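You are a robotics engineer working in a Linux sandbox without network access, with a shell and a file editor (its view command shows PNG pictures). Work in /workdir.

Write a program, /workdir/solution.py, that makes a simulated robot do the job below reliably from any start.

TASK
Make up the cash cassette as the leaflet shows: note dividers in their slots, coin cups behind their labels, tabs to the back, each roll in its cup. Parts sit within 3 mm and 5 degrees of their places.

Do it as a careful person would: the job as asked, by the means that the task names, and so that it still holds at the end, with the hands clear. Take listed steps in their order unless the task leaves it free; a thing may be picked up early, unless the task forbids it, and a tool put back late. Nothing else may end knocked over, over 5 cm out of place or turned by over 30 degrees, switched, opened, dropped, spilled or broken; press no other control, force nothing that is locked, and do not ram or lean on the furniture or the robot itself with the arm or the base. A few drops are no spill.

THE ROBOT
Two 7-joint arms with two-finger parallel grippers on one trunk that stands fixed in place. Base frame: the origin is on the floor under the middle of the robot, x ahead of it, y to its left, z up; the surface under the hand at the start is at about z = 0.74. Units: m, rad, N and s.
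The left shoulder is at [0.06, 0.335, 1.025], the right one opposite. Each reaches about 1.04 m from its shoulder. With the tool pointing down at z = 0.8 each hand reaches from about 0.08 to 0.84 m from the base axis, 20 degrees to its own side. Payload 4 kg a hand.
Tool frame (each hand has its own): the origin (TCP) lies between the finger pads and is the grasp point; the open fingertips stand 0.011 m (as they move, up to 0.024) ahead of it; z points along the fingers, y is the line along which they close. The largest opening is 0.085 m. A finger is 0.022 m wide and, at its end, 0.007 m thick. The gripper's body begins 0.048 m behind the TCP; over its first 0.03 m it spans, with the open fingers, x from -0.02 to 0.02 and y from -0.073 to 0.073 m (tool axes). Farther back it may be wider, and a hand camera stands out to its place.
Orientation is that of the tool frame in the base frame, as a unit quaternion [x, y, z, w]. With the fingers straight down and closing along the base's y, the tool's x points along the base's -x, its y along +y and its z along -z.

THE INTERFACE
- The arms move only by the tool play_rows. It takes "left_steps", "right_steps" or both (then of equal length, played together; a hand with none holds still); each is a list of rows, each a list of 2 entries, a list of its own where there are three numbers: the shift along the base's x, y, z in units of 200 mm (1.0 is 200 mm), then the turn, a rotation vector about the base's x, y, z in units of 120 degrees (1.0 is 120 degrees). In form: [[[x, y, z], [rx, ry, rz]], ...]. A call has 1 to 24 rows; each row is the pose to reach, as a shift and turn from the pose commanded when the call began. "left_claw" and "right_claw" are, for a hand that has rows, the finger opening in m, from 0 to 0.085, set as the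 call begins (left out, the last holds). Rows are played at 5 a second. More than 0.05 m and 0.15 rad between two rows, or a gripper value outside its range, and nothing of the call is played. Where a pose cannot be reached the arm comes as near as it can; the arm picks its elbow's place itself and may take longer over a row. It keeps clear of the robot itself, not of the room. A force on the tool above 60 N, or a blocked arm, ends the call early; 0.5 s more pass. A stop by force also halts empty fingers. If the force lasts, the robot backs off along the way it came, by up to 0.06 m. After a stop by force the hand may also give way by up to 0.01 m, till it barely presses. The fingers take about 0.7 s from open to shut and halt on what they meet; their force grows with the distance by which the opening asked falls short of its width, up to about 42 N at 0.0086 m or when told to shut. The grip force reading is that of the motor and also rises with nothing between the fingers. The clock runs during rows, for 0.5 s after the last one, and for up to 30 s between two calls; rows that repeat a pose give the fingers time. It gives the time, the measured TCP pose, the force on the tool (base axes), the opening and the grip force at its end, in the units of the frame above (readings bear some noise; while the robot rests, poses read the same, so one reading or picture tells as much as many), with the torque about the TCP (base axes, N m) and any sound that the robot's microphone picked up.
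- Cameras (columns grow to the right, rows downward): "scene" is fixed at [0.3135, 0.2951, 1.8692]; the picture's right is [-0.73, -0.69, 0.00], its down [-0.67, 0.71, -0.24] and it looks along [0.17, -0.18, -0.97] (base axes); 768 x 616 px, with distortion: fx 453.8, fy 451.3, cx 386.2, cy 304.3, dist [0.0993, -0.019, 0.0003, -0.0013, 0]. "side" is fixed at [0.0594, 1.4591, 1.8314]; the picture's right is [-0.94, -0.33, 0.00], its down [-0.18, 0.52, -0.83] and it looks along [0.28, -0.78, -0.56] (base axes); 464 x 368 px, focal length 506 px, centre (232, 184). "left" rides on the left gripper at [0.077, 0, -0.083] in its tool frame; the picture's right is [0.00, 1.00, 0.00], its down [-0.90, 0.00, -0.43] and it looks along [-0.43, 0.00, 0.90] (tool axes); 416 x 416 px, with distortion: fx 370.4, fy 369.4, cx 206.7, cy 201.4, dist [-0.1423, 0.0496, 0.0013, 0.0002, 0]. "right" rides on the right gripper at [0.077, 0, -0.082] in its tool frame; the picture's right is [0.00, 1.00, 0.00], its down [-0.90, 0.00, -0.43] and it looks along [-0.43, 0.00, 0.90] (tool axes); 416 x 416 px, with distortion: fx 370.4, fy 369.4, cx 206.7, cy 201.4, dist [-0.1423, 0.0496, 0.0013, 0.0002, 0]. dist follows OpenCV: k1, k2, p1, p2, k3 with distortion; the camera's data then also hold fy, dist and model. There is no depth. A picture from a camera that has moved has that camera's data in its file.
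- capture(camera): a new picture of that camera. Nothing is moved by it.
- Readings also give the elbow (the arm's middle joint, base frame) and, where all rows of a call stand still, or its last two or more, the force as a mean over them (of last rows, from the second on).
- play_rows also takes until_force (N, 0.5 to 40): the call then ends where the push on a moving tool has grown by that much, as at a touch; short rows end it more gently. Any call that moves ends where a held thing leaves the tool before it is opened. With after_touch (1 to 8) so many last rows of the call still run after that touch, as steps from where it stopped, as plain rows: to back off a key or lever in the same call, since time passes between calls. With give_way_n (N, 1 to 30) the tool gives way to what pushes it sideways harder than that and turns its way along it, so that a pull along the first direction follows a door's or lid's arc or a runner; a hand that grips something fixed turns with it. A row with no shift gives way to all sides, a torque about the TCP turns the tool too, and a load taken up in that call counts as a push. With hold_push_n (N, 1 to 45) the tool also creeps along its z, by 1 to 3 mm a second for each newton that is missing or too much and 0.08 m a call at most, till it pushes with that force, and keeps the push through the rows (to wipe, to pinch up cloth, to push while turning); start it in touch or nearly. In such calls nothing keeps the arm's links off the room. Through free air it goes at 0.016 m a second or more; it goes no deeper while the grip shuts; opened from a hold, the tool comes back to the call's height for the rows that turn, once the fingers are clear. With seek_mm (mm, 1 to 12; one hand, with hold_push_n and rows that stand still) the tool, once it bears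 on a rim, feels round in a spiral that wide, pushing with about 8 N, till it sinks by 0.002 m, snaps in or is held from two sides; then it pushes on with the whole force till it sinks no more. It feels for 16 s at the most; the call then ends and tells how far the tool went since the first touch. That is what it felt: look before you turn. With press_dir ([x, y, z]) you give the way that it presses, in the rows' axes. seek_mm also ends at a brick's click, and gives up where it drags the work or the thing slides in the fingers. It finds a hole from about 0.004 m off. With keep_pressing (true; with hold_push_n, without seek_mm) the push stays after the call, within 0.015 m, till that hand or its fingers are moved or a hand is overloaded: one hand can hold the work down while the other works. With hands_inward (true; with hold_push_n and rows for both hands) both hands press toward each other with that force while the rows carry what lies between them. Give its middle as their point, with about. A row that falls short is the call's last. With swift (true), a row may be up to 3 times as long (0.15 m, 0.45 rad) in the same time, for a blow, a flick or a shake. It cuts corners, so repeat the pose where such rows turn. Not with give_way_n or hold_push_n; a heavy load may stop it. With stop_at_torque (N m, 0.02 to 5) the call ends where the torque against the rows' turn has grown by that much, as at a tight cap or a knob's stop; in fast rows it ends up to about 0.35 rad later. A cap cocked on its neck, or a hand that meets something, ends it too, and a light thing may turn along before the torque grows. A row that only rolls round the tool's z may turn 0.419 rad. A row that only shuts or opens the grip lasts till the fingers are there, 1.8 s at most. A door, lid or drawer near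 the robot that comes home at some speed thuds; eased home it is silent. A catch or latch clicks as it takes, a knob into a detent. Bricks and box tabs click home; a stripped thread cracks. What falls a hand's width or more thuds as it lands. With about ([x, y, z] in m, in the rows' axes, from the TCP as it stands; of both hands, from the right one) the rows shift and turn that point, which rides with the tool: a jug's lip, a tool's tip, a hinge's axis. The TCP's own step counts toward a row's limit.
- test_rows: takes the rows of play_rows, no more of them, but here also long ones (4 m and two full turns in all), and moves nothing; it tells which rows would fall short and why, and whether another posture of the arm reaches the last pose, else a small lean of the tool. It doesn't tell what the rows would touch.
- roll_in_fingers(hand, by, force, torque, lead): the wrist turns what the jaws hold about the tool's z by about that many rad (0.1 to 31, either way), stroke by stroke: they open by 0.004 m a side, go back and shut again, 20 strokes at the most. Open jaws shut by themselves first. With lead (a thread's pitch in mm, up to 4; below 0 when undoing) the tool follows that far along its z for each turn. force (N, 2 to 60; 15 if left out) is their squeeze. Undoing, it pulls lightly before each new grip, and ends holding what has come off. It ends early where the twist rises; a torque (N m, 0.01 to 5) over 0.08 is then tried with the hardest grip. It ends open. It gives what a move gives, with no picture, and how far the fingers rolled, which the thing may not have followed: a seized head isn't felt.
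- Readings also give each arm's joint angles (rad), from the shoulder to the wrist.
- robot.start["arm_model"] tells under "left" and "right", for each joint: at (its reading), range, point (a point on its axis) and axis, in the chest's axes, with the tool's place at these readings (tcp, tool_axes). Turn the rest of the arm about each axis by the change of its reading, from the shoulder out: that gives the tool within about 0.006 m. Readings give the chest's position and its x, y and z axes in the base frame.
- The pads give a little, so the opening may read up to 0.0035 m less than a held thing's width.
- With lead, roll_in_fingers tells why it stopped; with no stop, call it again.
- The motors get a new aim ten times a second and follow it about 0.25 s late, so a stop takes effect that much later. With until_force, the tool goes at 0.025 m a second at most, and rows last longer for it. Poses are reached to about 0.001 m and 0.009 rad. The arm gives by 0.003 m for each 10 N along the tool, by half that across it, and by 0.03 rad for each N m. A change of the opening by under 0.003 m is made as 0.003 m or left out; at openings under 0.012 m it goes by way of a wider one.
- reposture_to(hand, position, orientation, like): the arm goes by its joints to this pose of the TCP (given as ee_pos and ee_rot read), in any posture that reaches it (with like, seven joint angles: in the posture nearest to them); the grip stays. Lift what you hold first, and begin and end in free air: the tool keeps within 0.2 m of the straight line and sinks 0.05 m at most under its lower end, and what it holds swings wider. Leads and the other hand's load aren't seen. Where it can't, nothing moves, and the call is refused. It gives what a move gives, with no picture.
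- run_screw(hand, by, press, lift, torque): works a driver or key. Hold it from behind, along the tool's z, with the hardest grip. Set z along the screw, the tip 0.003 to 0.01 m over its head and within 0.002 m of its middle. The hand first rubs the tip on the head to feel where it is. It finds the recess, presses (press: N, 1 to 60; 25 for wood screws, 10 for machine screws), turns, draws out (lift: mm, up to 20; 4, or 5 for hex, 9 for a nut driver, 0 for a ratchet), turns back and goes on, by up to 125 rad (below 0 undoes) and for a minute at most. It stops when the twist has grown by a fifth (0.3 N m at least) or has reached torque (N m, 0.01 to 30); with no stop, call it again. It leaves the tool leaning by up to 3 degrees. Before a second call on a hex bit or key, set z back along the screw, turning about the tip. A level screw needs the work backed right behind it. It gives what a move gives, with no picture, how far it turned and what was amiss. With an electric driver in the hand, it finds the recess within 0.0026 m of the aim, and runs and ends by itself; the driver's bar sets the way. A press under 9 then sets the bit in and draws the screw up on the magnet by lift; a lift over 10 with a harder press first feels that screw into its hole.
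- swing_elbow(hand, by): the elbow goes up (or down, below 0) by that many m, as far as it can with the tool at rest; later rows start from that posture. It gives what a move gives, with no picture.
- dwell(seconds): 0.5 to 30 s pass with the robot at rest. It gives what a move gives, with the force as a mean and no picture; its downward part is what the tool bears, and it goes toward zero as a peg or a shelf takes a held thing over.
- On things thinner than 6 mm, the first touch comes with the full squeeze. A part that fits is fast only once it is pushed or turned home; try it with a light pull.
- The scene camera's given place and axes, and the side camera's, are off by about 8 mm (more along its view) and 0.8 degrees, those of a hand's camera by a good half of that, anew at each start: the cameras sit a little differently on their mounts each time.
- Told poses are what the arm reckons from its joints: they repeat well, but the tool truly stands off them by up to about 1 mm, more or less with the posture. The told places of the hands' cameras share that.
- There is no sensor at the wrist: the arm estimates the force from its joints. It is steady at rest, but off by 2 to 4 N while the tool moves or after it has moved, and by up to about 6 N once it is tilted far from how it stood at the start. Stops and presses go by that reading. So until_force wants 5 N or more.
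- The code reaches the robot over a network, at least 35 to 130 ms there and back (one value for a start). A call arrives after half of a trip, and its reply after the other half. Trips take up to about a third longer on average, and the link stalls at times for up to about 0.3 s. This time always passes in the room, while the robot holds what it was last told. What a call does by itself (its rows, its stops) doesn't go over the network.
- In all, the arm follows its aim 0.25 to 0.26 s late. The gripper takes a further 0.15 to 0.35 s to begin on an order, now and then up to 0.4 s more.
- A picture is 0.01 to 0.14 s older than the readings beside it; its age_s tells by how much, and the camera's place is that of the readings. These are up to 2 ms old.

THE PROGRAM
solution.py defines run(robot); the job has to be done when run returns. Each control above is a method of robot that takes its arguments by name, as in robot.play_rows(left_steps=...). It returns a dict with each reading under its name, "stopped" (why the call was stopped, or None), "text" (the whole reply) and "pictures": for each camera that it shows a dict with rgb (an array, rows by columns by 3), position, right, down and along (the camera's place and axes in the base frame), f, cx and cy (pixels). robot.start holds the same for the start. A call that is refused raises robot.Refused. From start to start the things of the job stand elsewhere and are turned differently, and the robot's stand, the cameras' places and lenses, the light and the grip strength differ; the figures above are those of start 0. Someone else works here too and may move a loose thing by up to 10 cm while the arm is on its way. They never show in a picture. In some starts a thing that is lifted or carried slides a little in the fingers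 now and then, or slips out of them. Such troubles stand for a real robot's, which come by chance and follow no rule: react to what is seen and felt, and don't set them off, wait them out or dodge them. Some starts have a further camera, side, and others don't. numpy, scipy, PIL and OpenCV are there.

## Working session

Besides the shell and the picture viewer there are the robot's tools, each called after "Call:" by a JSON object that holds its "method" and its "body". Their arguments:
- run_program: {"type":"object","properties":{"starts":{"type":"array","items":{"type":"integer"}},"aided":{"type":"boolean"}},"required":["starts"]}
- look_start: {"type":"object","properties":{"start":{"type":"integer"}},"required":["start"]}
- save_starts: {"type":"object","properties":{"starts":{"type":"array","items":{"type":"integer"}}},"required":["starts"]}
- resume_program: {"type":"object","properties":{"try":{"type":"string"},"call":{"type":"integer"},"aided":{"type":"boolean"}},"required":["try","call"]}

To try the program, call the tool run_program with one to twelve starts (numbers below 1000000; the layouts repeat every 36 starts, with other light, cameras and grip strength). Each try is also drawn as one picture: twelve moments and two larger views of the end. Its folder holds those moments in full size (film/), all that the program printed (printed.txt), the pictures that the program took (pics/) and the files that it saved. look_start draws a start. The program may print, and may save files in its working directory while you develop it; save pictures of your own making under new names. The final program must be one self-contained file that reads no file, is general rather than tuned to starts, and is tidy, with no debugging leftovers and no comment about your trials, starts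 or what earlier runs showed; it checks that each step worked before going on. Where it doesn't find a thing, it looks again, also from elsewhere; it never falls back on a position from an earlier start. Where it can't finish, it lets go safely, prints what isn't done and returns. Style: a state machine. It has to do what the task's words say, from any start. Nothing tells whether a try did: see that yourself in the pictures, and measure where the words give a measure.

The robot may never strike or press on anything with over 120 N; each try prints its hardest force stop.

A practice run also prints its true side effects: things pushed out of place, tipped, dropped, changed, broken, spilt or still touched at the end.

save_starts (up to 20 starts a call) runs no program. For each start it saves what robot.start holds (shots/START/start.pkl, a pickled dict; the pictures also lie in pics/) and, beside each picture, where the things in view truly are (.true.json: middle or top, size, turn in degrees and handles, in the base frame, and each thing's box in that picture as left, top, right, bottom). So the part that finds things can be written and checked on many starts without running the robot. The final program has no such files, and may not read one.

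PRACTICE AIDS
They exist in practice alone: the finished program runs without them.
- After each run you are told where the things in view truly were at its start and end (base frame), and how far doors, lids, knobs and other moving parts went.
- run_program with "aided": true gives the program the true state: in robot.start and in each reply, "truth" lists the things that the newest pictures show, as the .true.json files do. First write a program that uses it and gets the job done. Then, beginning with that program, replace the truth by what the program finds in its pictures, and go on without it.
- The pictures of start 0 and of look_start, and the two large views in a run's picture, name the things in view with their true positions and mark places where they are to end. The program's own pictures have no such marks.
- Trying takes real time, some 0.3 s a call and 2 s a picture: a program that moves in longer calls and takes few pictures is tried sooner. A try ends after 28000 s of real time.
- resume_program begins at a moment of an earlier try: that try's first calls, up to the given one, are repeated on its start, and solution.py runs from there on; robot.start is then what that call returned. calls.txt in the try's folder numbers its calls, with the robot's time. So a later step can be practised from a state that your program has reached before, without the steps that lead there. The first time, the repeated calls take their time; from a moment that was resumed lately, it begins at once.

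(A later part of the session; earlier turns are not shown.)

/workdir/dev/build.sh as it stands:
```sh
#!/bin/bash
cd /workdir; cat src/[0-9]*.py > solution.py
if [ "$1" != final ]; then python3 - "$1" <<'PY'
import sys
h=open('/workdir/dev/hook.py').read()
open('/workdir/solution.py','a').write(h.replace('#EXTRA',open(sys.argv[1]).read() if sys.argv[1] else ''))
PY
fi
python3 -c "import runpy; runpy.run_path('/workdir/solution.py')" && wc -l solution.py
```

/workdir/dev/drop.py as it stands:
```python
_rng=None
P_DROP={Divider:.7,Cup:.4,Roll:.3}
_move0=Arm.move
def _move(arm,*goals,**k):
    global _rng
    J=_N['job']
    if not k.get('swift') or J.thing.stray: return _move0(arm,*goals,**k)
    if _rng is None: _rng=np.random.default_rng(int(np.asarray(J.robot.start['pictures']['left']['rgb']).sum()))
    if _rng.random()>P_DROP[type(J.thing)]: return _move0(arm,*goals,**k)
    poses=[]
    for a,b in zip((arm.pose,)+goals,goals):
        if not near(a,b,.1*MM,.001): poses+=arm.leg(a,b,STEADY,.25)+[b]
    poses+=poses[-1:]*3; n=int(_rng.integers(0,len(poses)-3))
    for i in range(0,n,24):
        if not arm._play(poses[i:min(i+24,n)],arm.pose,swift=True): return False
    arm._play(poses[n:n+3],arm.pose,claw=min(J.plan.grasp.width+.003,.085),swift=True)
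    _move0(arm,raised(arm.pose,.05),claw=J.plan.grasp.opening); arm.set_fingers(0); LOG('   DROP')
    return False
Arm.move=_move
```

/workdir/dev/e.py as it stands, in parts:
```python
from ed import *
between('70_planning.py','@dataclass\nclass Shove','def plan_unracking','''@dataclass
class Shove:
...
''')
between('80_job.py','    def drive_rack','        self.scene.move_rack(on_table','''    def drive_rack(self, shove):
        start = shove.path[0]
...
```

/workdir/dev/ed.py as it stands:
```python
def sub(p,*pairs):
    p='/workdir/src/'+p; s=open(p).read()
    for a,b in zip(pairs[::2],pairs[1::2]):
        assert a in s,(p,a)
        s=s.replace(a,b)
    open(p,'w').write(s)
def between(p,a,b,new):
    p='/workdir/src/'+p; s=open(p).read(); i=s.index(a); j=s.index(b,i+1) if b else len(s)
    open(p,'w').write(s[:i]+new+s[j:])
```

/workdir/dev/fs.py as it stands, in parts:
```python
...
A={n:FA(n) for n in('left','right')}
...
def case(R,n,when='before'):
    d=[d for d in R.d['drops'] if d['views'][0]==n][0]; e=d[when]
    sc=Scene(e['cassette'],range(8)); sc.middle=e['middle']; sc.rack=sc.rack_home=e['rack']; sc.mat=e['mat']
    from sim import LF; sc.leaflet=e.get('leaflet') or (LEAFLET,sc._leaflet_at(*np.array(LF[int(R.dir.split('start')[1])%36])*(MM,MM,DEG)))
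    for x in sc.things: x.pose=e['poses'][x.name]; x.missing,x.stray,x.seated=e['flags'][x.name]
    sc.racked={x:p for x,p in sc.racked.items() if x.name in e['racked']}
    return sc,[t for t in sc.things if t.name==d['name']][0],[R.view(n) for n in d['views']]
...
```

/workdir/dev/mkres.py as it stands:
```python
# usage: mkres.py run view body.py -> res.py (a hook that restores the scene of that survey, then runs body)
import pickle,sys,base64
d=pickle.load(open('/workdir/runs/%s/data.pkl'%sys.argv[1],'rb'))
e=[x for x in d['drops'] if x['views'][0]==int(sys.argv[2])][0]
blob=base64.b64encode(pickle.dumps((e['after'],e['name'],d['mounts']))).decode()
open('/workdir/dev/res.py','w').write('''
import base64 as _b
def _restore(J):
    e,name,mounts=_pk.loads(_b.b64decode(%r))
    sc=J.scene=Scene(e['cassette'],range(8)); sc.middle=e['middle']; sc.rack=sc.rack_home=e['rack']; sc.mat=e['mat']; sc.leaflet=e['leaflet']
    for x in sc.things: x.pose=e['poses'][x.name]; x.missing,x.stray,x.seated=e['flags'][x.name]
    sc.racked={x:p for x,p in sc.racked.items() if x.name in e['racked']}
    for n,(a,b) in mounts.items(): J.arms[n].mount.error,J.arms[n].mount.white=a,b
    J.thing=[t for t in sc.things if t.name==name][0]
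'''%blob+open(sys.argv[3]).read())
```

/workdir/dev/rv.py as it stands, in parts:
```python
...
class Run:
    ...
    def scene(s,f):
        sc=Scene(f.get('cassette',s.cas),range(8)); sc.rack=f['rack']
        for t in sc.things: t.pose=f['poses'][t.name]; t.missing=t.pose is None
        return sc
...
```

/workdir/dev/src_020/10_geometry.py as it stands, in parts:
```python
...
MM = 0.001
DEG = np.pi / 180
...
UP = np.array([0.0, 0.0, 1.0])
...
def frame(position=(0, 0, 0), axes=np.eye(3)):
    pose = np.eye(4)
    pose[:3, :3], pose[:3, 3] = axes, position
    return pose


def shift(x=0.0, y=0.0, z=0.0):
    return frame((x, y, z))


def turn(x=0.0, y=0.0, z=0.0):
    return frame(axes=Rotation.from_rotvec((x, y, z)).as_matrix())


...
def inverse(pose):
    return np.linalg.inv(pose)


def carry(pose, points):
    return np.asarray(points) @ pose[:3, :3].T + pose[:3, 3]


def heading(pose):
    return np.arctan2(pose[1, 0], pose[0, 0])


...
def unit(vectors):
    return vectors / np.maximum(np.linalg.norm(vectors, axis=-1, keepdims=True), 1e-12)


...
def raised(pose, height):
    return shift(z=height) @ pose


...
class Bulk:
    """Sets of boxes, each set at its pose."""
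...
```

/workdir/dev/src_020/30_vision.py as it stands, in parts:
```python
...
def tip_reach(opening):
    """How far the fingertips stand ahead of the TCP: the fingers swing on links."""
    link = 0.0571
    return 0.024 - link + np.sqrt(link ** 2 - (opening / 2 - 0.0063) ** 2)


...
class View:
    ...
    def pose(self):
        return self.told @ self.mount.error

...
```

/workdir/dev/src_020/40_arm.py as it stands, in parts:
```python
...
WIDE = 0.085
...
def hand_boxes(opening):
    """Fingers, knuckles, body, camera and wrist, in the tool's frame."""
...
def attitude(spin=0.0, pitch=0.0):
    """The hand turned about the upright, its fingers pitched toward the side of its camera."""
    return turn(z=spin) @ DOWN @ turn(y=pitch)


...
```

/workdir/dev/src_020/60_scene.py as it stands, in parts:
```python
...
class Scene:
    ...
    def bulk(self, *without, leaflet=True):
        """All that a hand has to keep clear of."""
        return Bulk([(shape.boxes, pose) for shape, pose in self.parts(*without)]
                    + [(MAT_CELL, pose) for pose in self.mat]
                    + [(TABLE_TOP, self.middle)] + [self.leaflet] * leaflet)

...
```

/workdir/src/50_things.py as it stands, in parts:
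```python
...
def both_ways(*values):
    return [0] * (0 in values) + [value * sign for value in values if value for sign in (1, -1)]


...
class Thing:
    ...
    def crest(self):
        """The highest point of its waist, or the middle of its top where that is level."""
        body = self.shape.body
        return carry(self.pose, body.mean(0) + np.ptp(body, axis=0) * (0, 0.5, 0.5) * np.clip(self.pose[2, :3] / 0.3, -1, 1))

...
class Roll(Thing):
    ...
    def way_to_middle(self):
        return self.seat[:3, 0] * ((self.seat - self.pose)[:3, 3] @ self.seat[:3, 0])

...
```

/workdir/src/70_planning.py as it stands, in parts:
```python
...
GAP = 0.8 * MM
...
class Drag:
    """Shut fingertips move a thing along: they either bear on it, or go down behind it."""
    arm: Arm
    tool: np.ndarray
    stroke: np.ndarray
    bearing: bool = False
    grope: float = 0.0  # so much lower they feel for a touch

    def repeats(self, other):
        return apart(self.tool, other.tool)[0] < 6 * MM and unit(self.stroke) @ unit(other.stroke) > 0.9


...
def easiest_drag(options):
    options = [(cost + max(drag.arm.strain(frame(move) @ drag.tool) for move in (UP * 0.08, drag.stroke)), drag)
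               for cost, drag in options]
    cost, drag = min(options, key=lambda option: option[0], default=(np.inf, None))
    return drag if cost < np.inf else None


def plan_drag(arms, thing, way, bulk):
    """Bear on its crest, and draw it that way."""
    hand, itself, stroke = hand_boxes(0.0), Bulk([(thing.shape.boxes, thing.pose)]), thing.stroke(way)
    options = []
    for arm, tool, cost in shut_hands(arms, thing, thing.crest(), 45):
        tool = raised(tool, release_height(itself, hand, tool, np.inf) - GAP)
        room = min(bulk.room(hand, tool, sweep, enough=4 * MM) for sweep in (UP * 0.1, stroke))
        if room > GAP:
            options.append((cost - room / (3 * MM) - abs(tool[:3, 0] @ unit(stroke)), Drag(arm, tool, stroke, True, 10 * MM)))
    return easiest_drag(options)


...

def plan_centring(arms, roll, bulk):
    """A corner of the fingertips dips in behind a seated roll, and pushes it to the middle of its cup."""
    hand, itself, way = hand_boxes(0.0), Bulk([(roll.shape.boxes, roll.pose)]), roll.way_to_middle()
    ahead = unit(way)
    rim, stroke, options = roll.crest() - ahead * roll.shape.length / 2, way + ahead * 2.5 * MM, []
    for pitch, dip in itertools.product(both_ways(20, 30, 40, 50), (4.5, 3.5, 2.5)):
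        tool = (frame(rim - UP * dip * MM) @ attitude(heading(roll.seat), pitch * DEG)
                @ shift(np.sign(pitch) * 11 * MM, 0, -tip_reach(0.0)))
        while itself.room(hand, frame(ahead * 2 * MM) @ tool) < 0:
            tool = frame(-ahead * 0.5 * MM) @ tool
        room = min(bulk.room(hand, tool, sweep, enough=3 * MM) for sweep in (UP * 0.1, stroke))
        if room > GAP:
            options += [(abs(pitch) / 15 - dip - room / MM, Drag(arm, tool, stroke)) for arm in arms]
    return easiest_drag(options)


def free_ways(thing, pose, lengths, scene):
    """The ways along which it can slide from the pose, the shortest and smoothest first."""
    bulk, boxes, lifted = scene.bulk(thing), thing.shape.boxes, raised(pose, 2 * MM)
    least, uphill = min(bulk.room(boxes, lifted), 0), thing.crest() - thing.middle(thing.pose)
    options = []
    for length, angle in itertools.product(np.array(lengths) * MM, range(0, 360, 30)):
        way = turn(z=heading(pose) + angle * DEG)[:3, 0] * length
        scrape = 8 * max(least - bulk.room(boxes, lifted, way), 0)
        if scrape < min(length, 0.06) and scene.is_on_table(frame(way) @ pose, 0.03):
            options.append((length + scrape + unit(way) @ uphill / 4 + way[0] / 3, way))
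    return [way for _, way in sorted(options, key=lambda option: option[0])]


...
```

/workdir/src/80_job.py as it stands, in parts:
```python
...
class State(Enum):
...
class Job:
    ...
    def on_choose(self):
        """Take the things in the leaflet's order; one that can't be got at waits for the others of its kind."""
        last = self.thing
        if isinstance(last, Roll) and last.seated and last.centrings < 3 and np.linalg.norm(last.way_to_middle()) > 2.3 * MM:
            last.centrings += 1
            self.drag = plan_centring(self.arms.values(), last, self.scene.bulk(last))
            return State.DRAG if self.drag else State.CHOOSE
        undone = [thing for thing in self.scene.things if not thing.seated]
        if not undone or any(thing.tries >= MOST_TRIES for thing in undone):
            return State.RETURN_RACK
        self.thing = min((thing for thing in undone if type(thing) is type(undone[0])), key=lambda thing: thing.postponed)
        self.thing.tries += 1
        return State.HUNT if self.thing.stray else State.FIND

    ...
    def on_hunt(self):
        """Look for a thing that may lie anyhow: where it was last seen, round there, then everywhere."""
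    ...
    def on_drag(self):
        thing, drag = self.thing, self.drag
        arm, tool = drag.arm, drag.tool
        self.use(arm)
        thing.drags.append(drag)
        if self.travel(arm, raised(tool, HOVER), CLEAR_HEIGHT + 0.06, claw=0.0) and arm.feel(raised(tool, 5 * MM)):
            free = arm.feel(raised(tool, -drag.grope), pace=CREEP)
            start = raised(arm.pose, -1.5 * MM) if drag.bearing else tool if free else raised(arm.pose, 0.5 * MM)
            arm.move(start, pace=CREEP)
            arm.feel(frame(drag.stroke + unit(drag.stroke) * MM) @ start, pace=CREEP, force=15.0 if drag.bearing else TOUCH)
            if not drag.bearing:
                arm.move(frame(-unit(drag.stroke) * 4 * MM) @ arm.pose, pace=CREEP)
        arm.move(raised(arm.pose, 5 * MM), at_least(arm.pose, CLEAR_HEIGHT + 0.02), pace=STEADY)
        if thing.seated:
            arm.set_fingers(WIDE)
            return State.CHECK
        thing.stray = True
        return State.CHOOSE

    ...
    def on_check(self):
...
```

```bash
cd /workdir/dev; python3 - <<'E'
from ed import *
between('70_planning.py','def plan_centring','def free_ways','''def plan_centring(arm, roll, bulk):
    """The fingers straddle a seated roll from end to end and push it to the middle of its cup; a long one is dragged."""
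    opening, way = min(roll.shape.length + 8 * MM, WIDE), roll.way_to_middle()
    hand, itself, ahead = hand_boxes(opening), Bulk([(roll.shape.boxes, roll.pose)]), unit(way)
    behind = roll.crest() - ahead * (roll.shape.length / 2 + 2.5 * MM)
    stroke, options = way + ahead * 1.5 * MM, []
    for spin, tilt, dip in itertools.product(both_ways(90), both_ways(0, 6, 12), (6, 4, 2.5)):
        axes = attitude(heading(roll.seat) + spin * DEG) @ turn(x=tilt * DEG)
        tool = frame(behind - UP * dip * MM) @ axes @ shift(0, np.sign(axes[:3, 1] @ ahead) * opening / 2, -tip_reach(opening))
        room = min(bulk.room(hand, tool, sweep, enough=3 * MM) for sweep in (UP * 0.1, stroke))
        if min(room, itself.room(hand, tool, UP * 0.1)) > GAP:
            options.append((abs(tilt) / 10 - dip / 2 - room / MM, Drag(arm, tool, stroke, opening=opening)))
    return easiest_drag(options) or plan_drag([arm], roll, way, bulk)


''')
sub('70_planning.py',"""    grope: float = 0.0  # so much lower they feel for a touch
""","""    grope: float = 0.0  # so much lower they feel for a touch
    opening: float = 0.0
""",'"""Shut fingertips move a thing along','"""The fingertips move a thing along')
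sub('80_job.py',"plan_centring(self.arms.values(), last,","plan_centring(self.arms[last.hand], last,","CLEAR_HEIGHT + 0.06, claw=0.0)","CLEAR_HEIGHT + 0.06, claw=drag.opening)")
E
grep -n "def free_ways" -B4 ../src/70_planning.py
cat > t.py <<'E'
from fs import *
np.set_printoptions(precision=1)
for s in (114,121,110):
 R=Run('021_start%d'%s); n=R.d['drops'][-1]['views'][0]
 sc,_,V=case(R,n,'after')
 for t in sc.things[-5:]:
  o=[]
  for x in (-15,-11,-7,-5,-3,3,5,7,9,11):
    if abs(x)*MM>t.leeway[0]: continue
    p=t.pose; t.pose=t.seat@shift(x=x*MM); t0=time.time()
    d=plan_centring(A['right'],t,sc.bulk(t))
    o.append('%d:%s'%(x,'-' if not d else 'b' if d.bearing else 'y%.0f,%.0f'%(d.tool[1,0],np.arcsin(d.tool[0,2])/DEG)))
    t.pose=p
  print(s,t.name,' '.join(o))
E
OMP_NUM_THREADS=1 python3 t.py
cat > body.py <<'E'
def _run(J):
    _restore(J); t=J.thing; _N['state']='x'; seat=inverse(J.scene.cassette)@t.seat
    x=lambda:carry(inverse(J.scene.cassette@seat),t.pose[:3,3])/MM
    for goal in [0,5,0,-10,0,3,0]:
        a=x(); c=J.scene.cassette; s=t.seat; t.seat=s@shift(x=goal*MM)
        J.drag=plan_centring(J.arms['right'],t,J.scene.bulk(t)); t.seat=s; t.seated=True; J.on_drag(); r=J.on_check()
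        if r is State.HUNT: J.on_hunt()
        print(goal,J.drag.bearing,'from',a,'now',x(),r.name,t.seated,'cas',(J.scene.cassette-c)[:2,3]/MM)
Job.run=_run
E
python3 mkres.py 021_start114 172 body.py; ./build.sh /workdir/dev/res.py
```

```text
221-            options.append((abs(tilt) / 10 - dip / 2 - room / MM, Drag(arm, tool, stroke, opening=opening)))
222-    return easiest_drag(options) or plan_drag([arm], roll, way, bulk)
223-
224-
225:def free_ways(thing, pose, lengths, scene):
114 10 ct roll -11:b -7:b -5:b -3:b 3:b 5:b 7:b 9:b 11:b
114 20 ct roll -7:b -5:b -3:b 3:b 5:b 7:b
114 50 ct roll -3:b 3:b
114 1 euro roll -15:b -11:b -7:b -5:y1,0 -3:y1,0 3:y1,0 5:y1,0 7:b 9:b 11:b
114 2 euro roll -15:b -11:y1,0 -7:y1,0 -5:y1,0 -3:y1,0 3:y1,0 5:y1,0 7:y1,6 9:y1,12 11:b
121 10 ct roll -11:b -7:b -5:b -3:b 3:b 5:b 7:b 9:b 11:b
121 20 ct roll -7:b -5:b -3:b 3:b 5:b 7:b
121 50 ct roll -3:b 3:b
121 1 euro roll -15:b -11:b -7:b -5:y1,0 -3:y1,0 3:y1,0 5:y1,0 7:y1,6 9:b 11:b
121 2 euro roll -15:b -11:y1,0 -7:y1,0 -5:y1,0 -3:y1,0 3:y1,0 5:y1,0 7:y1,6 9:b 11:b
110 10 ct roll -11:b -7:b -5:b -3:b 3:b 5:b 7:b 9:b 11:b
110 20 ct roll -7:b -5:b -3:b 3:b 5:b 7:b
110 50 ct roll -3:b 3:b
110 1 euro roll -15:b -11:b -7:b -5:y1,0 -3:y1,6 3:y1,0 5:y1,0 7:b 9:b 11:b
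110 2 euro roll -15:b -11:y1,0 -7:y1,0 -5:y1,0 -3:y1,0 3:y1,0 5:y1,0 7:y1,0 9:y1,12 11:b
2394 solution.py
```

Call:
{"method": "resume_program", "body": {"try": "021_start114", "call": 459}}

```text
start 114: the program ran to its end; ended at 1156 s after 92 calls; force stops 0; side effects: none; picture: runs/023_start114/film.png
truly, at the start (base frame, m): note divider middle [0.689, -0.262, 0.769], turned -75.0 degrees; note divider middle [0.72, -0.253, 0.769], turned -75.0 degrees; note divider middle [0.751, -0.245, 0.769], turned -75.0 degrees; one cent cup middle [0.657, 0.345, 0.767], turned -91.0 degrees; two cent cup middle [0.458, 0.526, 0.767], turned -90.0 degrees; five cent cup middle [0.491, 0.441, 0.767], turned -90.0 degrees; ten cent cup middle [0.469, 0.271, 0.767], turned -93.0 degrees; twenty cent cup middle [0.675, 0.41, 0.767], turned -85.0 degrees; fifty cent cup middle [0.713, 0.471, 0.767], turned -88.0 degrees; one euro cup middle [0.472, 0.343, 0.767], turned -88.0 degrees; two euro cup middle [0.615, 0.282, 0.767], turned -94.0 degrees; one cent roll middle [0.465, -0.287, 0.758], turned -91.0 degrees; two cent roll middle [0.577, -0.337, 0.76], turned -91.0 degrees; five cent roll middle [0.578, -0.187, 0.761], turned -91.0 degrees; ten cent roll middle [0.466, -0.236, 0.76], turned -91.0 degrees; twenty cent roll middle [0.577, -0.287, 0.761], turned -91.0 degrees
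truly, at the end (base frame, m): note divider middle [0.646, -0.038, 0.771], turned -180.0 degrees; note divider middle [0.646, 0.051, 0.771], turned -180.0 degrees; note divider middle [0.646, 0.139, 0.771], turned 0.0 degrees; two cent cup middle [0.508, 0.161, 0.774], turned -90.0 degrees; five cent cup middle [0.508, 0.116, 0.774], turned -90.0 degrees; ten cent cup middle [0.508, 0.072, 0.774], turned -90.0 degrees; twenty cent cup middle [0.509, 0.028, 0.774], turned -90.0 degrees; fifty cent cup middle [0.508, -0.016, 0.774], turned -90.0 degrees; one euro cup middle [0.509, -0.06, 0.774], turned -90.0 degrees; two euro cup middle [0.508, -0.104, 0.774], turned -90.0 degrees; two cent roll middle [0.508, 0.16, 0.761], turned -90.0 degrees; five cent roll middle [0.508, 0.116, 0.762], turned -91.0 degrees; ten cent roll middle [0.508, 0.071, 0.761], turned -90.0 degrees; twenty cent roll middle [0.508, 0.027, 0.762], turned -89.0 degrees; fifty cent roll middle [0.508, -0.017, 0.763], turned -90.0 degrees; one euro roll middle [0.501, -0.06, 0.763], turned -90.0 degrees
0 True from [-6.9  0.4  0.2] now [-3.9  0.9  0.8] CHOOSE True cas [-0.1  0.5]
5 True from [-3.9  0.9  0.8] now [-3.5  0.9  0.4] HUNT True cas [-0.   0.2]
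0 False from [-3.5  0.9  0.4] now [-0.7  0.5  0.7] CHOOSE True cas [-0.1 -0.2]
-10 False from [-0.7  0.5  0.7] now [-9.6 -0.8 -0.6] CHOOSE True cas [0.1 0.2]
0 True from [-9.6 -0.8 -0.6] now [-7.7  0.3  0.8] CHOOSE True cas [-0.1 -0.3]
3 True from [-7.7  0.3  0.8] now [-7.3  0.2  0.2] HUNT True cas [-0.1  0.4]
0 True from [-7.3  0.2  0.2] now [-6.6  0.5  0.9] CHOOSE True cas [-0.1 -0.3]
t1156 1euroroll:mmc.mmmmc.m
```

```bash
cd /workdir/dev; python3 - <<'E'
from ed import *
between('70_planning.py','def plan_centring','def free_ways','''def plan_centring(arm, roll, bulk):
    """The fingers straddle a seated roll from end to end and push it to its cup's middle; a long one is dragged."""
    opening, way = min(roll.shape.length + 8 * MM, WIDE), roll.way_to_middle()
    hand, itself, ahead = hand_boxes(opening), Bulk([(roll.shape.boxes, roll.pose)]), unit(way)
    rim, options = roll.crest() - ahead * roll.shape.length / 2, []
    for spin, tilt, dip, gap in itertools.product(both_ways(90), both_ways(0, 6, 12), (6, 4, 2.5, 1.8), (2.5, 1.3)):
        axes, stroke = attitude(heading(roll.seat) + spin * DEG) @ turn(x=tilt * DEG), way + ahead * (gap - 0.7) * MM
        tool = (frame(rim - (ahead * gap + UP * dip) * MM) @ axes
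                @ shift(0, np.sign(axes[:3, 1] @ ahead) * opening / 2, -tip_reach(opening)))
        room = min(bulk.room(hand, tool, sweep, enough=3 * MM) for sweep in (UP * 0.1, stroke))
        if min(room, itself.room(hand, tool, UP * 0.1)) > GAP:
            options.append((abs(tilt) / 10 - dip / 2 - gap - room / MM, Drag(arm, tool, stroke, opening=opening)))
    return easiest_drag(options) or plan_drag([arm], roll, way, bulk, 4 * MM)


''')
sub('70_planning.py',"""    bearing: bool = False
    grope: float = 0.0  # so much lower they feel for a touch
""","""    grope: float = 0.0  # so much lower they feel for a touch
    bearing: float = 0.0  # so far past that touch they go, to bear on it
""","Drag(arm, tool, stroke, True, 10 * MM)","Drag(arm, tool, stroke, 10 * MM, bearing)","def plan_drag(arms, thing, way, bulk):","def plan_drag(arms, thing, way, bulk, bearing=1.5 * MM):",
"            options.append((cost - room / (3 * MM) - abs(tool[:3, 0] @ unit(stroke)), Drag(","            options.append((cost - room / (3 * MM) - abs(tool[:3, 0] @ unit(stroke)),\n                            Drag(")
sub('80_job.py',"raised(arm.pose, -1.5 * MM) if drag.bearing","raised(arm.pose, -drag.bearing) if drag.bearing")
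E
OMP_NUM_THREADS=1 python3 t.py | grep euro
sed -i 's/\[0,5,0,-10,0,3,0\]/[0,6,0,-11,0,9,0,0,-8,0]/' body.py
python3 mkres.py 021_start114 172 body.py; ./build.sh /workdir/dev/res.py
```

```text
114 1 euro roll -15:b -11:y1,0 -7:y1,0 -5:y1,0 -3:y1,0 3:y1,0 5:y1,0 7:y1,0 9:b 11:b
114 2 euro roll -15:b -11:y1,0 -7:y1,0 -5:y1,0 -3:y1,0 3:y1,0 5:y1,0 7:y1,6 9:y1,12 11:b
121 1 euro roll -15:b -11:y1,0 -7:y1,0 -5:y1,0 -3:y1,0 3:y1,0 5:y1,0 7:y1,0 9:b 11:b
121 2 euro roll -15:y1,0 -11:y1,0 -7:y1,0 -5:y1,0 -3:y1,0 3:y1,0 5:y1,0 7:y1,6 9:y1,6 11:b
110 1 euro roll -15:b -11:y1,0 -7:y1,0 -5:y1,0 -3:y1,6 3:y1,0 5:y1,0 7:y1,6 9:b 11:b
110 2 euro roll -15:b -11:y1,0 -7:y1,0 -5:y1,0 -3:y1,0 3:y1,0 5:y1,0 7:y1,0 9:y1,0 11:b
2395 solution.py
```

Call:
{"method": "resume_program", "body": {"try": "021_start114", "call": 459}}

```text
start 114: the program ran to its end; ended at 1240 s after 131 calls; force stops 0; side effects: none; picture: runs/024_start114/film.png
truly, at the start (base frame, m): note divider middle [0.689, -0.262, 0.769], turned -75.0 degrees; note divider middle [0.72, -0.253, 0.769], turned -75.0 degrees; note divider middle [0.751, -0.245, 0.769], turned -75.0 degrees; one cent cup middle [0.657, 0.345, 0.767], turned -91.0 degrees; two cent cup middle [0.458, 0.526, 0.767], turned -90.0 degrees; five cent cup middle [0.491, 0.441, 0.767], turned -90.0 degrees; ten cent cup middle [0.469, 0.271, 0.767], turned -93.0 degrees; twenty cent cup middle [0.675, 0.41, 0.767], turned -85.0 degrees; fifty cent cup middle [0.713, 0.471, 0.767], turned -88.0 degrees; one euro cup middle [0.472, 0.343, 0.767], turned -88.0 degrees; two euro cup middle [0.615, 0.282, 0.767], turned -94.0 degrees; one cent roll middle [0.465, -0.287, 0.758], turned -91.0 degrees;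 two cent roll middle [0.577, -0.337, 0.76], turned -91.0 degrees; five cent roll middle [0.578, -0.187, 0.761], turned -91.0 degrees; ten cent roll middle [0.466, -0.236, 0.76], turned -91.0 degrees; twenty cent roll middle [0.577, -0.287, 0.761], turned -91.0 degrees
truly, at the end (base frame, m): note divider middle [0.646, -0.038, 0.771], turned -180.0 degrees; note divider middle [0.646, 0.051, 0.771], turned -180.0 degrees; note divider middle [0.646, 0.139, 0.771], turned 0.0 degrees; one cent cup middle [0.508, 0.204, 0.774], turned -90.0 degrees; two cent cup middle [0.508, 0.161, 0.774], turned -90.0 degrees; five cent cup middle [0.508, 0.116, 0.774], turned -90.0 degrees; ten cent cup middle [0.508, 0.072, 0.774], turned -90.0 degrees; twenty cent cup middle [0.509, 0.028, 0.774], turned -90.0 degrees; fifty cent cup middle [0.508, -0.016, 0.774], turned -90.0 degrees; one euro cup middle [0.509, -0.059, 0.774], turned -90.0 degrees; two euro cup middle [0.508, -0.104, 0.774], turned -90.0 degrees; two cent roll middle [0.508, 0.16, 0.761], turned -90.0 degrees; five cent roll middle [0.508, 0.116, 0.762], turned -91.0 degrees; ten cent roll middle [0.508, 0.071, 0.761], turned -90.0 degrees; twenty cent roll middle [0.508, 0.027, 0.762], turned -89.0 degrees; fifty cent roll middle [0.508, -0.017, 0.763], turned -90.0 degrees
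0 0.0 from [-6.9  0.4  0.2] now [-1.   0.1 -0.7] CHOOSE True cas [-0.2  0.5]
6 0.004 from [-1.   0.1 -0.7] now [ 3.   1.2 -0.4] HUNT True cas [0. 0.]
0 0.0 from [ 3.   1.2 -0.4] now [-0.8  0.4  0.6] CHOOSE True cas [-0.  -0.1]
-11 0.0 from [-0.8  0.4  0.6] now [-11.    0.8   0.6] CHOOSE True cas [ 0.2 -0.1]
0 0.0 from [-11.    0.8   0.6] now [-3.1 -0.2 -0.6] CHOOSE True cas [-0.3  0.2]
9 0.004 from [-3.1 -0.2 -0.6] now [ 5.6  1.4 -0.1] HUNT True cas [ 0.2 -0.1]
0 0.0 from [ 5.6  1.4 -0.1] now [-0.3  0.7 -0.6] CHOOSE True cas [ 0.2 -0.1]
0 0.0 from [-0.3  0.7 -0.6] now [-0.2  0.9 -0. ] CHOOSE True cas [-0.2 -0.3]
-8 0.0 from [-0.2  0.9 -0. ] now [-8.7  1.1 -0. ] CHOOSE True cas [0.1 0.2]
0 0.0 from [-8.7  1.1 -0. ] now [-3.5  1.7  0.7] CHOOSE True cas [0.2 0.2]
t1240 1euroroll:mmc.mmmmc.mmmm
```

```bash
cd /workdir/dev; sed -i 's/P_DROP={Divider:.7,Cup:.4,Roll:.3}/P_DROP={Divider:.2,Cup:.45,Roll:.4}/' drop.py; ./build.sh /workdir/dev/drop.py
```

```text
2396 solution.py
```

Call:
{"method": "run_program", "body": {"starts": [266,267,268,269,270,272,273,277], "aided": true}}

```text
start 266: the program ran to its end; ended at 1980 s after 686 calls; force stops 0; side effects: none; picture: runs/025_start266/film.png
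truly, at the start (base frame, m): note divider middle [0.696, -0.326, 0.769], turned -59.0 degrees; note divider middle [0.724, -0.31, 0.769], turned -59.0 degrees; note divider middle [0.751, -0.294, 0.769], turned -59.0 degrees; one cent cup middle [0.588, 0.298, 0.767], turned -90.0 degrees; two cent cup middle [0.412, 0.461, 0.767], turned -73.0 degrees; five cent cup middle [0.438, 0.374, 0.767], turned -86.0 degrees; ten cent cup middle [0.419, 0.235, 0.767], turned -88.0 degrees; twenty cent cup middle [0.615, 0.374, 0.767], turned -82.0 degrees; fifty cent cup middle [0.602, 0.478, 0.767], turned 63.0 degrees; one euro cup middle [0.421, 0.311, 0.767], turned -89.0 degrees; two euro cup middle [0.57, 0.223, 0.767], turned -90.0 degrees; one cent roll middle [0.415, -0.354, 0.758], turned -90.0 degrees; two cent roll middle [0.527, -0.401, 0.76], turned -90.0 degrees; five cent roll middle [0.526, -0.252, 0.761], turned -90.0 degrees; ten cent roll middle [0.415, -0.302, 0.76], turned -90.0 degrees; twenty cent roll middle [0.527, -0.352, 0.761], turned -90.0 degrees
truly, at the end (base frame, m): note divider middle [0.596, -0.087, 0.771], turned 0.0 degrees; note divider middle [0.597, 0.001, 0.771], turned 0.0 degrees; note divider middle [0.596, 0.089, 0.771], turned 0.0 degrees; one cent cup middle [0.457, 0.154, 0.774], turned -90.0 degrees; two cent cup middle [0.458, 0.11, 0.774], turned -90.0 degrees; five cent cup middle [0.457, 0.066, 0.774], turned -90.0 degrees; ten cent cup middle [0.453, 0.058, 0.803], turned -90.0 degrees; twenty cent cup middle [0.615, 0.374, 0.767], turned -82.0 degrees; fifty cent cup middle [0.602, 0.478, 0.767], turned 63.0 degrees; one euro cup middle [0.421, 0.311, 0.767], turned -89.0 degrees; two euro cup middle [0.571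, 0.218, 0.767], turned -94.0 degrees; one cent roll middle [0.415, -0.354, 0.758], turned -90.0 degrees; two cent roll middle [0.527, -0.401, 0.76], turned -90.0 degrees; five cent roll middle [0.526, -0.252, 0.761], turned -90.0 degrees; ten cent roll middle [0.415, -0.302, 0.76], turned -90.0 degrees; twenty cent roll middle [0.527, -0.352, 0.761], turned -90.0 degrees
Not done: 5 ct cup, 10 ct cup, 20 ct cup, 50 ct cup, 1 euro cup, 2 euro cup, 1 ct roll, 2 ct roll, 5 ct roll, 10 ct roll, 20 ct roll, 50 ct roll, 1 euro roll, 2 euro roll
t1980 1ctcup:dH; 5ctcup:d..; 10ctcup:dg

start 267: the program ran to its end; ended at 1610 s after 694 calls; force stops 0; side effects: none; picture: runs/025_start267/film.png
truly, at the start (base frame, m): note divider middle [0.712, -0.312, 0.769], turned -91.0 degrees; note divider middle [0.744, -0.313, 0.769], turned -91.0 degrees; note divider middle [0.776, -0.314, 0.769], turned -91.0 degrees; one cent cup middle [0.63, 0.307, 0.767], turned -97.0 degrees; two cent cup middle [0.467, 0.45, 0.767], turned -70.0 degrees; five cent cup middle [0.469, 0.367, 0.767], turned -86.0 degrees; ten cent cup middle [0.501, 0.228, 0.767], turned -90.0 degrees; twenty cent cup middle [0.63, 0.372, 0.767], turned -87.0 degrees; fifty cent cup middle [0.61, 0.45, 0.767], turned -67.0 degrees; one euro cup middle [0.467, 0.294, 0.767], turned -84.0 degrees; two euro cup middle [0.668, 0.235, 0.767], turned -98.0 degrees; one cent roll middle [0.467, -0.38, 0.758], turned -98.0 degrees; two cent roll middle [0.571, -0.444, 0.76], turned -98.0 degrees; five cent roll middle [0.592, -0.296, 0.761], turned -98.0 degrees; ten cent roll middle [0.474, -0.329, 0.76], turned -98.0 degrees; twenty cent roll middle [0.578, -0.395, 0.761], turned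 -98.0 degrees
truly, at the end (base frame, m): note divider middle [0.646, -0.088, 0.771], turned -180.0 degrees; note divider middle [0.647, 0.0, 0.771], turned 180.0 degrees; note divider middle [0.646, 0.088, 0.771], turned 180.0 degrees; one cent cup middle [0.508, 0.154, 0.774], turned -90.0 degrees; two cent cup middle [0.508, 0.11, 0.774], turned -90.0 degrees; five cent cup middle [0.508, 0.066, 0.774], turned -90.0 degrees; ten cent cup middle [0.509, 0.022, 0.774], turned -90.0 degrees; twenty cent cup middle [0.508, -0.022, 0.774], turned -90.0 degrees; fifty cent cup middle [0.508, -0.066, 0.774], turned -90.0 degrees; one euro cup middle [0.508, -0.11, 0.774], turned -90.0 degrees; two euro cup middle [0.508, -0.154, 0.774], turned -90.0 degrees; one cent roll middle [0.508, 0.154, 0.759], turned -90.0 degrees; two cent roll middle [0.506, 0.111, 0.761], turned -90.0 degrees; five cent roll middle [0.508, 0.067, 0.762], turned -92.0 degrees; ten cent roll middle [0.507, 0.023, 0.761], turned -88.0 degrees; twenty cent roll middle [0.508, -0.021, 0.762], turned -89.0 degrees
The cassette is made up.
t1610 rightD:dnH; 2ctcup:d; 20ctcup:dH; 50ctcup:d.; 2ctroll:d; 10ctroll:d.mmm; 50ctroll:d; 1euroroll:d; 2euroroll:d

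start 268: the program ran to its end; ended at 1455 s after 646 calls; force stops 0; side effects: none; picture: runs/025_start268/film.png
truly, at the start (base frame, m): note divider middle [0.71, -0.291, 0.769], turned -113.0 degrees; note divider middle [0.74, -0.303, 0.769], turned -113.0 degrees; note divider middle [0.769, -0.316, 0.769], turned -113.0 degrees; one cent cup middle [0.621, 0.299, 0.767], turned -81.0 degrees; two cent cup middle [0.463, 0.455, 0.767], turned -67.0 degrees; five cent cup middle [0.479, 0.373, 0.767], turned -88.0 degrees; ten cent cup middle [0.475, 0.238, 0.767], turned -94.0 degrees; twenty cent cup middle [0.718, 0.371, 0.767], turned -91.0 degrees; fifty cent cup middle [0.675, 0.463, 0.767], turned 91.0 degrees; one euro cup middle [0.485, 0.302, 0.767], turned -89.0 degrees; two euro cup middle [0.63, 0.232, 0.767], turned -93.0 degrees; one cent roll middle [0.473, -0.349, 0.758], turned -93.0 degrees; two cent roll middle [0.583, -0.403, 0.76], turned -93.0 degrees; five cent roll middle [0.59, -0.254, 0.761], turned -93.0 degrees; ten cent roll middle [0.476, -0.298, 0.76], turned -93.0 degrees; twenty cent roll middle [0.585, -0.354, 0.761], turned -93.0 degrees
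truly, at the end (base frame, m): note divider middle [0.647, -0.088, 0.771], turned 0.0 degrees; note divider middle [0.647, 0.0, 0.771], turned -180.0 degrees; note divider middle [0.646, 0.088, 0.771], turned 180.0 degrees; one cent cup middle [0.508, 0.154, 0.774], turned -90.0 degrees; two cent cup middle [0.508, 0.11, 0.774], turned -90.0 degrees; five cent cup middle [0.508, 0.066, 0.774], turned -90.0 degrees; ten cent cup middle [0.509, 0.022, 0.774], turned -90.0 degrees; twenty cent cup middle [0.507, -0.022, 0.774], turned -90.0 degrees; fifty cent cup middle [0.508, -0.066, 0.774], turned -90.0 degrees; one euro cup middle [0.507, -0.11, 0.774], turned -90.0 degrees; two euro cup middle [0.508, -0.153, 0.774], turned -90.0 degrees; one cent roll middle [0.509, 0.156, 0.759], turned -90.0 degrees; two cent roll middle [0.509, 0.108, 0.761], turned -90.0 degrees; five cent roll middle [0.508, 0.066, 0.762], turned -91.0 degrees; ten cent roll middle [0.508, 0.022, 0.761], turned -90.0 degrees; twenty cent roll middle [0.51, -0.023, 0.762], turned -90.0 degrees
The cassette is made up.
t1455 rightD:dH; 1ctcup:d; 5ctcup:d; 10ctroll:dm; 20ctroll:d.mmm

start 269: the program ran to its end; ended at 1614 s after 667 calls; force stops 0; side effects: none; picture: runs/025_start269/film.png
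truly, at the start (base frame, m): note divider middle [0.81, -0.293, 0.769], turned -115.0 degrees; note divider middle [0.839, -0.306, 0.769], turned -115.0 degrees; note divider middle [0.868, -0.32, 0.769], turned -115.0 degrees; one cent cup middle [0.718, 0.293, 0.767], turned -91.0 degrees; two cent cup middle [0.559, 0.463, 0.767], turned -106.0 degrees; five cent cup middle [0.589, 0.386, 0.767], turned -88.0 degrees; ten cent cup middle [0.56, 0.233, 0.767], turned -98.0 degrees; twenty cent cup middle [0.802, 0.358, 0.767], turned -90.0 degrees; fifty cent cup middle [0.708, 0.487, 0.767], turned -66.0 degrees; one euro cup middle [0.579, 0.306, 0.767], turned -89.0 degrees; two euro cup middle [0.744, 0.231, 0.767], turned -89.0 degrees; one cent roll middle [0.563, -0.375, 0.758], turned -85.0 degrees; two cent roll middle [0.678, -0.413, 0.76], turned -85.0 degrees; five cent roll middle [0.665, -0.265, 0.761], turned -85.0 degrees; ten cent roll middle [0.558, -0.324, 0.76], turned -85.0 degrees; twenty cent roll middle [0.674, -0.364, 0.761], turned -85.0 degrees
truly, at the end (base frame, m): note divider middle [0.747, -0.088, 0.771], turned 180.0 degrees; note divider middle [0.746, 0.0, 0.771], turned 0.0 degrees; note divider middle [0.746, 0.088, 0.771], turned -180.0 degrees; one cent cup middle [0.608, 0.154, 0.774], turned -90.0 degrees; two cent cup middle [0.608, 0.11, 0.774], turned -90.0 degrees; five cent cup middle [0.607, 0.066, 0.774], turned -90.0 degrees; ten cent cup middle [0.607, 0.022, 0.774], turned -90.0 degrees; twenty cent cup middle [0.608, -0.022, 0.774], turned -90.0 degrees; fifty cent cup middle [0.608, -0.066, 0.774], turned -90.0 degrees; one euro cup middle [0.608, -0.11, 0.774], turned -90.0 degrees; two euro cup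 middle [0.607, -0.153, 0.774], turned -90.0 degrees; one cent roll middle [0.608, 0.153, 0.759], turned -90.0 degrees; two cent roll middle [0.608, 0.108, 0.761], turned -89.0 degrees; five cent roll middle [0.607, 0.066, 0.762], turned -90.0 degrees; ten cent roll middle [0.608, 0.022, 0.761], turned -90.0 degrees; twenty cent roll middle [0.607, -0.022, 0.762], turned -89.0 degrees
The cassette is made up.
t1614 middleD:dH; 1ctcup:d; 5ctcup:d; 10ctcup:d; 20ctcup:d.; 2eurocup:dH; 50ctroll:d; 1euroroll:dc.; 2euroroll:c.

start 270: the program ran to its end; ended at 1516 s after 654 calls; force stops 0; side effects: none; picture: runs/025_start270/film.png
truly, at the start (base frame, m): note divider middle [0.737, -0.188, 0.769], turned -116.0 degrees; note divider middle [0.766, -0.202, 0.769], turned -116.0 degrees; note divider middle [0.795, -0.216, 0.769], turned -116.0 degrees; one cent cup middle [0.626, 0.41, 0.767], turned -88.0 degrees; two cent cup middle [0.484, 0.552, 0.767], turned -74.0 degrees; five cent cup middle [0.483, 0.477, 0.767], turned -90.0 degrees; ten cent cup middle [0.458, 0.33, 0.767], turned -96.0 degrees; twenty cent cup middle [0.643, 0.476, 0.767], turned -82.0 degrees; fifty cent cup middle [0.683, 0.582, 0.767], turned -56.0 degrees; one euro cup middle [0.468, 0.418, 0.767], turned -92.0 degrees; two euro cup middle [0.687, 0.338, 0.767], turned -78.0 degrees; one cent roll middle [0.473, -0.259, 0.758], turned -84.0 degrees; two cent roll middle [0.59, -0.296, 0.76], turned -84.0 degrees; five cent roll middle [0.575, -0.148, 0.761], turned -84.0 degrees; ten cent roll middle [0.468, -0.208, 0.76], turned -84.0 degrees; twenty cent roll middle [0.585, -0.247, 0.761], turned -84.0 degrees
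truly, at the end (base frame, m): note divider middle [0.647, 0.012, 0.771], turned -180.0 degrees; note divider middle [0.646, 0.1, 0.771], turned 180.0 degrees; note divider middle [0.646, 0.189, 0.771], turned -180.0 degrees; one cent cup middle [0.507, 0.254, 0.774], turned -90.0 degrees; two cent cup middle [0.508, 0.211, 0.774], turned -90.0 degrees; five cent cup middle [0.508, 0.166, 0.774], turned -90.0 degrees; ten cent cup middle [0.508, 0.122, 0.774], turned -90.0 degrees; twenty cent cup middle [0.508, 0.078, 0.774], turned -90.0 degrees; fifty cent cup middle [0.508, 0.034, 0.774], turned -90.0 degrees; one euro cup middle [0.508, -0.01, 0.774], turned -90.0 degrees; two euro cup middle [0.508, -0.054, 0.774], turned -90.0 degrees; one cent roll middle [0.508, 0.256, 0.759], turned 90.0 degrees; two cent roll middle [0.509, 0.21, 0.761], turned -90.0 degrees; five cent roll middle [0.507, 0.166, 0.762], turned -90.0 degrees; ten cent roll middle [0.508, 0.121, 0.761], turned -89.0 degrees; twenty cent roll middle [0.507, 0.077, 0.762], turned -89.0 degrees
The cassette is made up.
t1516 2ctcup:g; 5ctcup:dH; 20ctcup:d.; 50ctcup:d; 2ctroll:d; 20ctroll:d; 2euroroll:d

start 272: the program ran to its end; ended at 1830 s after 746 calls; force stops 0; side effects: none; picture: runs/025_start272/film.png
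truly, at the start (base frame, m): note divider middle [0.755, -0.272, 0.769], turned -76.0 degrees; note divider middle [0.787, -0.264, 0.769], turned -76.0 degrees; note divider middle [0.818, -0.256, 0.769], turned -76.0 degrees; one cent cup middle [0.701, 0.357, 0.767], turned -92.0 degrees; two cent cup middle [0.476, 0.538, 0.767], turned -106.0 degrees; five cent cup middle [0.491, 0.439, 0.767], turned -99.0 degrees; ten cent cup middle [0.493, 0.281, 0.767], turned -90.0 degrees; twenty cent cup middle [0.645, 0.42, 0.767], turned -89.0 degrees; fifty cent cup middle [0.677, 0.506, 0.767], turned -96.0 degrees; one euro cup middle [0.563, 0.355, 0.767], turned -90.0 degrees; two euro cup middle [0.629, 0.284, 0.767], turned -97.0 degrees; one cent roll middle [0.475, -0.3, 0.758], turned -94.0 degrees; two cent roll middle [0.583, -0.357, 0.76], turned -94.0 degrees; five cent roll middle [0.594, -0.208, 0.761], turned -94.0 degrees; ten cent roll middle [0.479, -0.249, 0.76], turned -94.0 degrees; twenty cent roll middle [0.587, -0.308, 0.761], turned -94.0 degrees
truly, at the end (base frame, m): note divider middle [0.647, -0.038, 0.771], turned 180.0 degrees; note divider middle [0.647, 0.05, 0.771], turned 0.0 degrees; note divider middle [0.647, 0.138, 0.771], turned 0.0 degrees; one cent cup middle [0.507, 0.204, 0.774], turned -90.0 degrees; two cent cup middle [0.507, 0.16, 0.774], turned -90.0 degrees; five cent cup middle [0.507, 0.116, 0.774], turned -90.0 degrees; ten cent cup middle [0.508, 0.072, 0.774], turned -90.0 degrees; twenty cent cup middle [0.509, 0.028, 0.774], turned -90.0 degrees; fifty cent cup middle [0.508, -0.016, 0.774], turned -90.0 degrees; one euro cup middle [0.509, -0.06, 0.774], turned -90.0 degrees; two euro cup middle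 [0.509, -0.104, 0.774], turned -90.0 degrees; one cent roll middle [0.509, 0.205, 0.759], turned -90.0 degrees; two cent roll middle [0.509, 0.16, 0.76], turned 90.0 degrees; five cent roll middle [0.508, 0.115, 0.762], turned -89.0 degrees; ten cent roll middle [0.508, 0.072, 0.761], turned -89.0 degrees; twenty cent roll middle [0.51, 0.029, 0.762], turned -90.0 degrees
The cassette is made up.
t1830 middleD:ddH; leftD:p; 1ctcup:d.; 2ctcup:d; 10ctcup:d; 20ctcup:d; 50ctcup:d; 1ctroll:d; 2ctroll:dm; 20ctroll:d.m; 1euroroll:c.m; 2euroroll:d.m

start 273: the program ran to its end; ended at 1459 s after 644 calls; force stops 0; side effects: none; picture: runs/025_start273/film.png
truly, at the start (base frame, m): note divider middle [0.69, -0.427, 0.769], turned -68.0 degrees; note divider middle [0.72, -0.415, 0.769], turned -68.0 degrees; note divider middle [0.749, -0.403, 0.769], turned -68.0 degrees; one cent cup middle [0.666, 0.244, 0.767], turned -93.0 degrees; two cent cup middle [0.488, 0.433, 0.767], turned -122.0 degrees; five cent cup middle [0.479, 0.341, 0.767], turned 92.0 degrees; ten cent cup middle [0.454, 0.181, 0.767], turned -96.0 degrees; twenty cent cup middle [0.646, 0.324, 0.767], turned -88.0 degrees; fifty cent cup middle [0.655, 0.436, 0.767], turned -97.0 degrees; one euro cup middle [0.463, 0.282, 0.767], turned -90.0 degrees; two euro cup middle [0.644, 0.177, 0.767], turned -89.0 degrees; one cent roll middle [0.462, -0.415, 0.758], turned -85.0 degrees; two cent roll middle [0.578, -0.453, 0.76], turned -85.0 degrees; five cent roll middle [0.564, -0.304, 0.761], turned -85.0 degrees; ten cent roll middle [0.457, -0.363, 0.76], turned -85.0 degrees; twenty cent roll middle [0.573, -0.403, 0.761], turned -85.0 degrees
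truly, at the end (base frame, m): note divider middle [0.646, -0.138, 0.771], turned 0.0 degrees; note divider middle [0.647, -0.05, 0.771], turned 0.0 degrees; note divider middle [0.647, 0.039, 0.771], turned 0.0 degrees; one cent cup middle [0.508, 0.104, 0.774], turned -90.0 degrees; two cent cup middle [0.508, 0.06, 0.774], turned -90.0 degrees; five cent cup middle [0.508, 0.016, 0.774], turned -90.0 degrees; ten cent cup middle [0.508, -0.028, 0.774], turned -90.0 degrees; twenty cent cup middle [0.509, -0.072, 0.774], turned -90.0 degrees; fifty cent cup middle [0.508, -0.116, 0.774], turned -90.0 degrees; one euro cup middle [0.508, -0.16, 0.774], turned -90.0 degrees; two euro cup middle [0.508, -0.203, 0.774], turned -90.0 degrees; one cent roll middle [0.507, 0.104, 0.759], turned -91.0 degrees; two cent roll middle [0.508, 0.062, 0.761], turned -90.0 degrees; five cent roll middle [0.508, 0.016, 0.762], turned -90.0 degrees; ten cent roll middle [0.508, -0.03, 0.761], turned -90.0 degrees; twenty cent roll middle [0.507, -0.073, 0.762], turned -91.0 degrees
The cassette is made up.
t1459 1ctcup:dH; 5ctcup:d; 20ctcup:dH; 50ctcup:d; 50ctroll:d; 1euroroll:d

start 277: the program ran to its end; ended at 1533 s after 690 calls; force stops 0; side effects: none; picture: runs/025_start277/film.png
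truly, at the start (base frame, m): note divider middle [0.776, -0.409, 0.769], turned -79.0 degrees; note divider middle [0.808, -0.403, 0.769], turned -79.0 degrees; note divider middle [0.839, -0.397, 0.769], turned -79.0 degrees; one cent cup middle [0.668, 0.25, 0.767], turned -86.0 degrees; two cent cup middle [0.528, 0.398, 0.767], turned -78.0 degrees; five cent cup middle [0.508, 0.328, 0.767], turned -93.0 degrees; ten cent cup middle [0.551, 0.174, 0.767], turned -91.0 degrees; twenty cent cup middle [0.772, 0.315, 0.767], turned -89.0 degrees; fifty cent cup middle [0.669, 0.395, 0.767], turned -98.0 degrees; one euro cup middle [0.522, 0.251, 0.767], turned -95.0 degrees; two euro cup middle [0.68, 0.182, 0.767], turned -93.0 degrees; one cent roll middle [0.535, -0.44, 0.758], turned -90.0 degrees; two cent roll middle [0.647, -0.489, 0.76], turned -90.0 degrees; five cent roll middle [0.648, -0.34, 0.761], turned -90.0 degrees; ten cent roll middle [0.536, -0.389, 0.76], turned -90.0 degrees; twenty cent roll middle [0.647, -0.44, 0.761], turned -90.0 degrees
truly, at the end (base frame, m): note divider middle [0.697, -0.137, 0.771], turned 0.0 degrees; note divider middle [0.696, -0.05, 0.771], turned 0.0 degrees; note divider middle [0.697, 0.039, 0.771], turned 0.0 degrees; one cent cup middle [0.558, 0.104, 0.774], turned -90.0 degrees; two cent cup middle [0.559, 0.061, 0.774], turned -90.0 degrees; five cent cup middle [0.558, 0.017, 0.774], turned -90.0 degrees; ten cent cup middle [0.558, -0.027, 0.774], turned -90.0 degrees; twenty cent cup middle [0.557, -0.072, 0.774], turned -90.0 degrees; fifty cent cup middle [0.558, -0.116, 0.774], turned -90.0 degrees; one euro cup middle [0.558, -0.16, 0.774], turned -90.0 degrees; two euro cup middle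 [0.558, -0.203, 0.774], turned -90.0 degrees; one cent roll middle [0.558, 0.103, 0.759], turned -90.0 degrees; two cent roll middle [0.559, 0.061, 0.761], turned -88.0 degrees; five cent roll middle [0.558, 0.016, 0.762], turned -89.0 degrees; ten cent roll middle [0.558, -0.028, 0.761], turned -89.0 degrees; twenty cent roll middle [0.558, -0.073, 0.762], turned -89.0 degrees
The cassette is made up.
t1533 leftD:p; 1ctcup:d; 10ctcup:d..; 20ctcup:dbbbbbl; 50ctcup:d; 2ctroll:d.m; 5ctroll:d; 10ctroll:d; 20ctroll:d; 50ctroll:d
```

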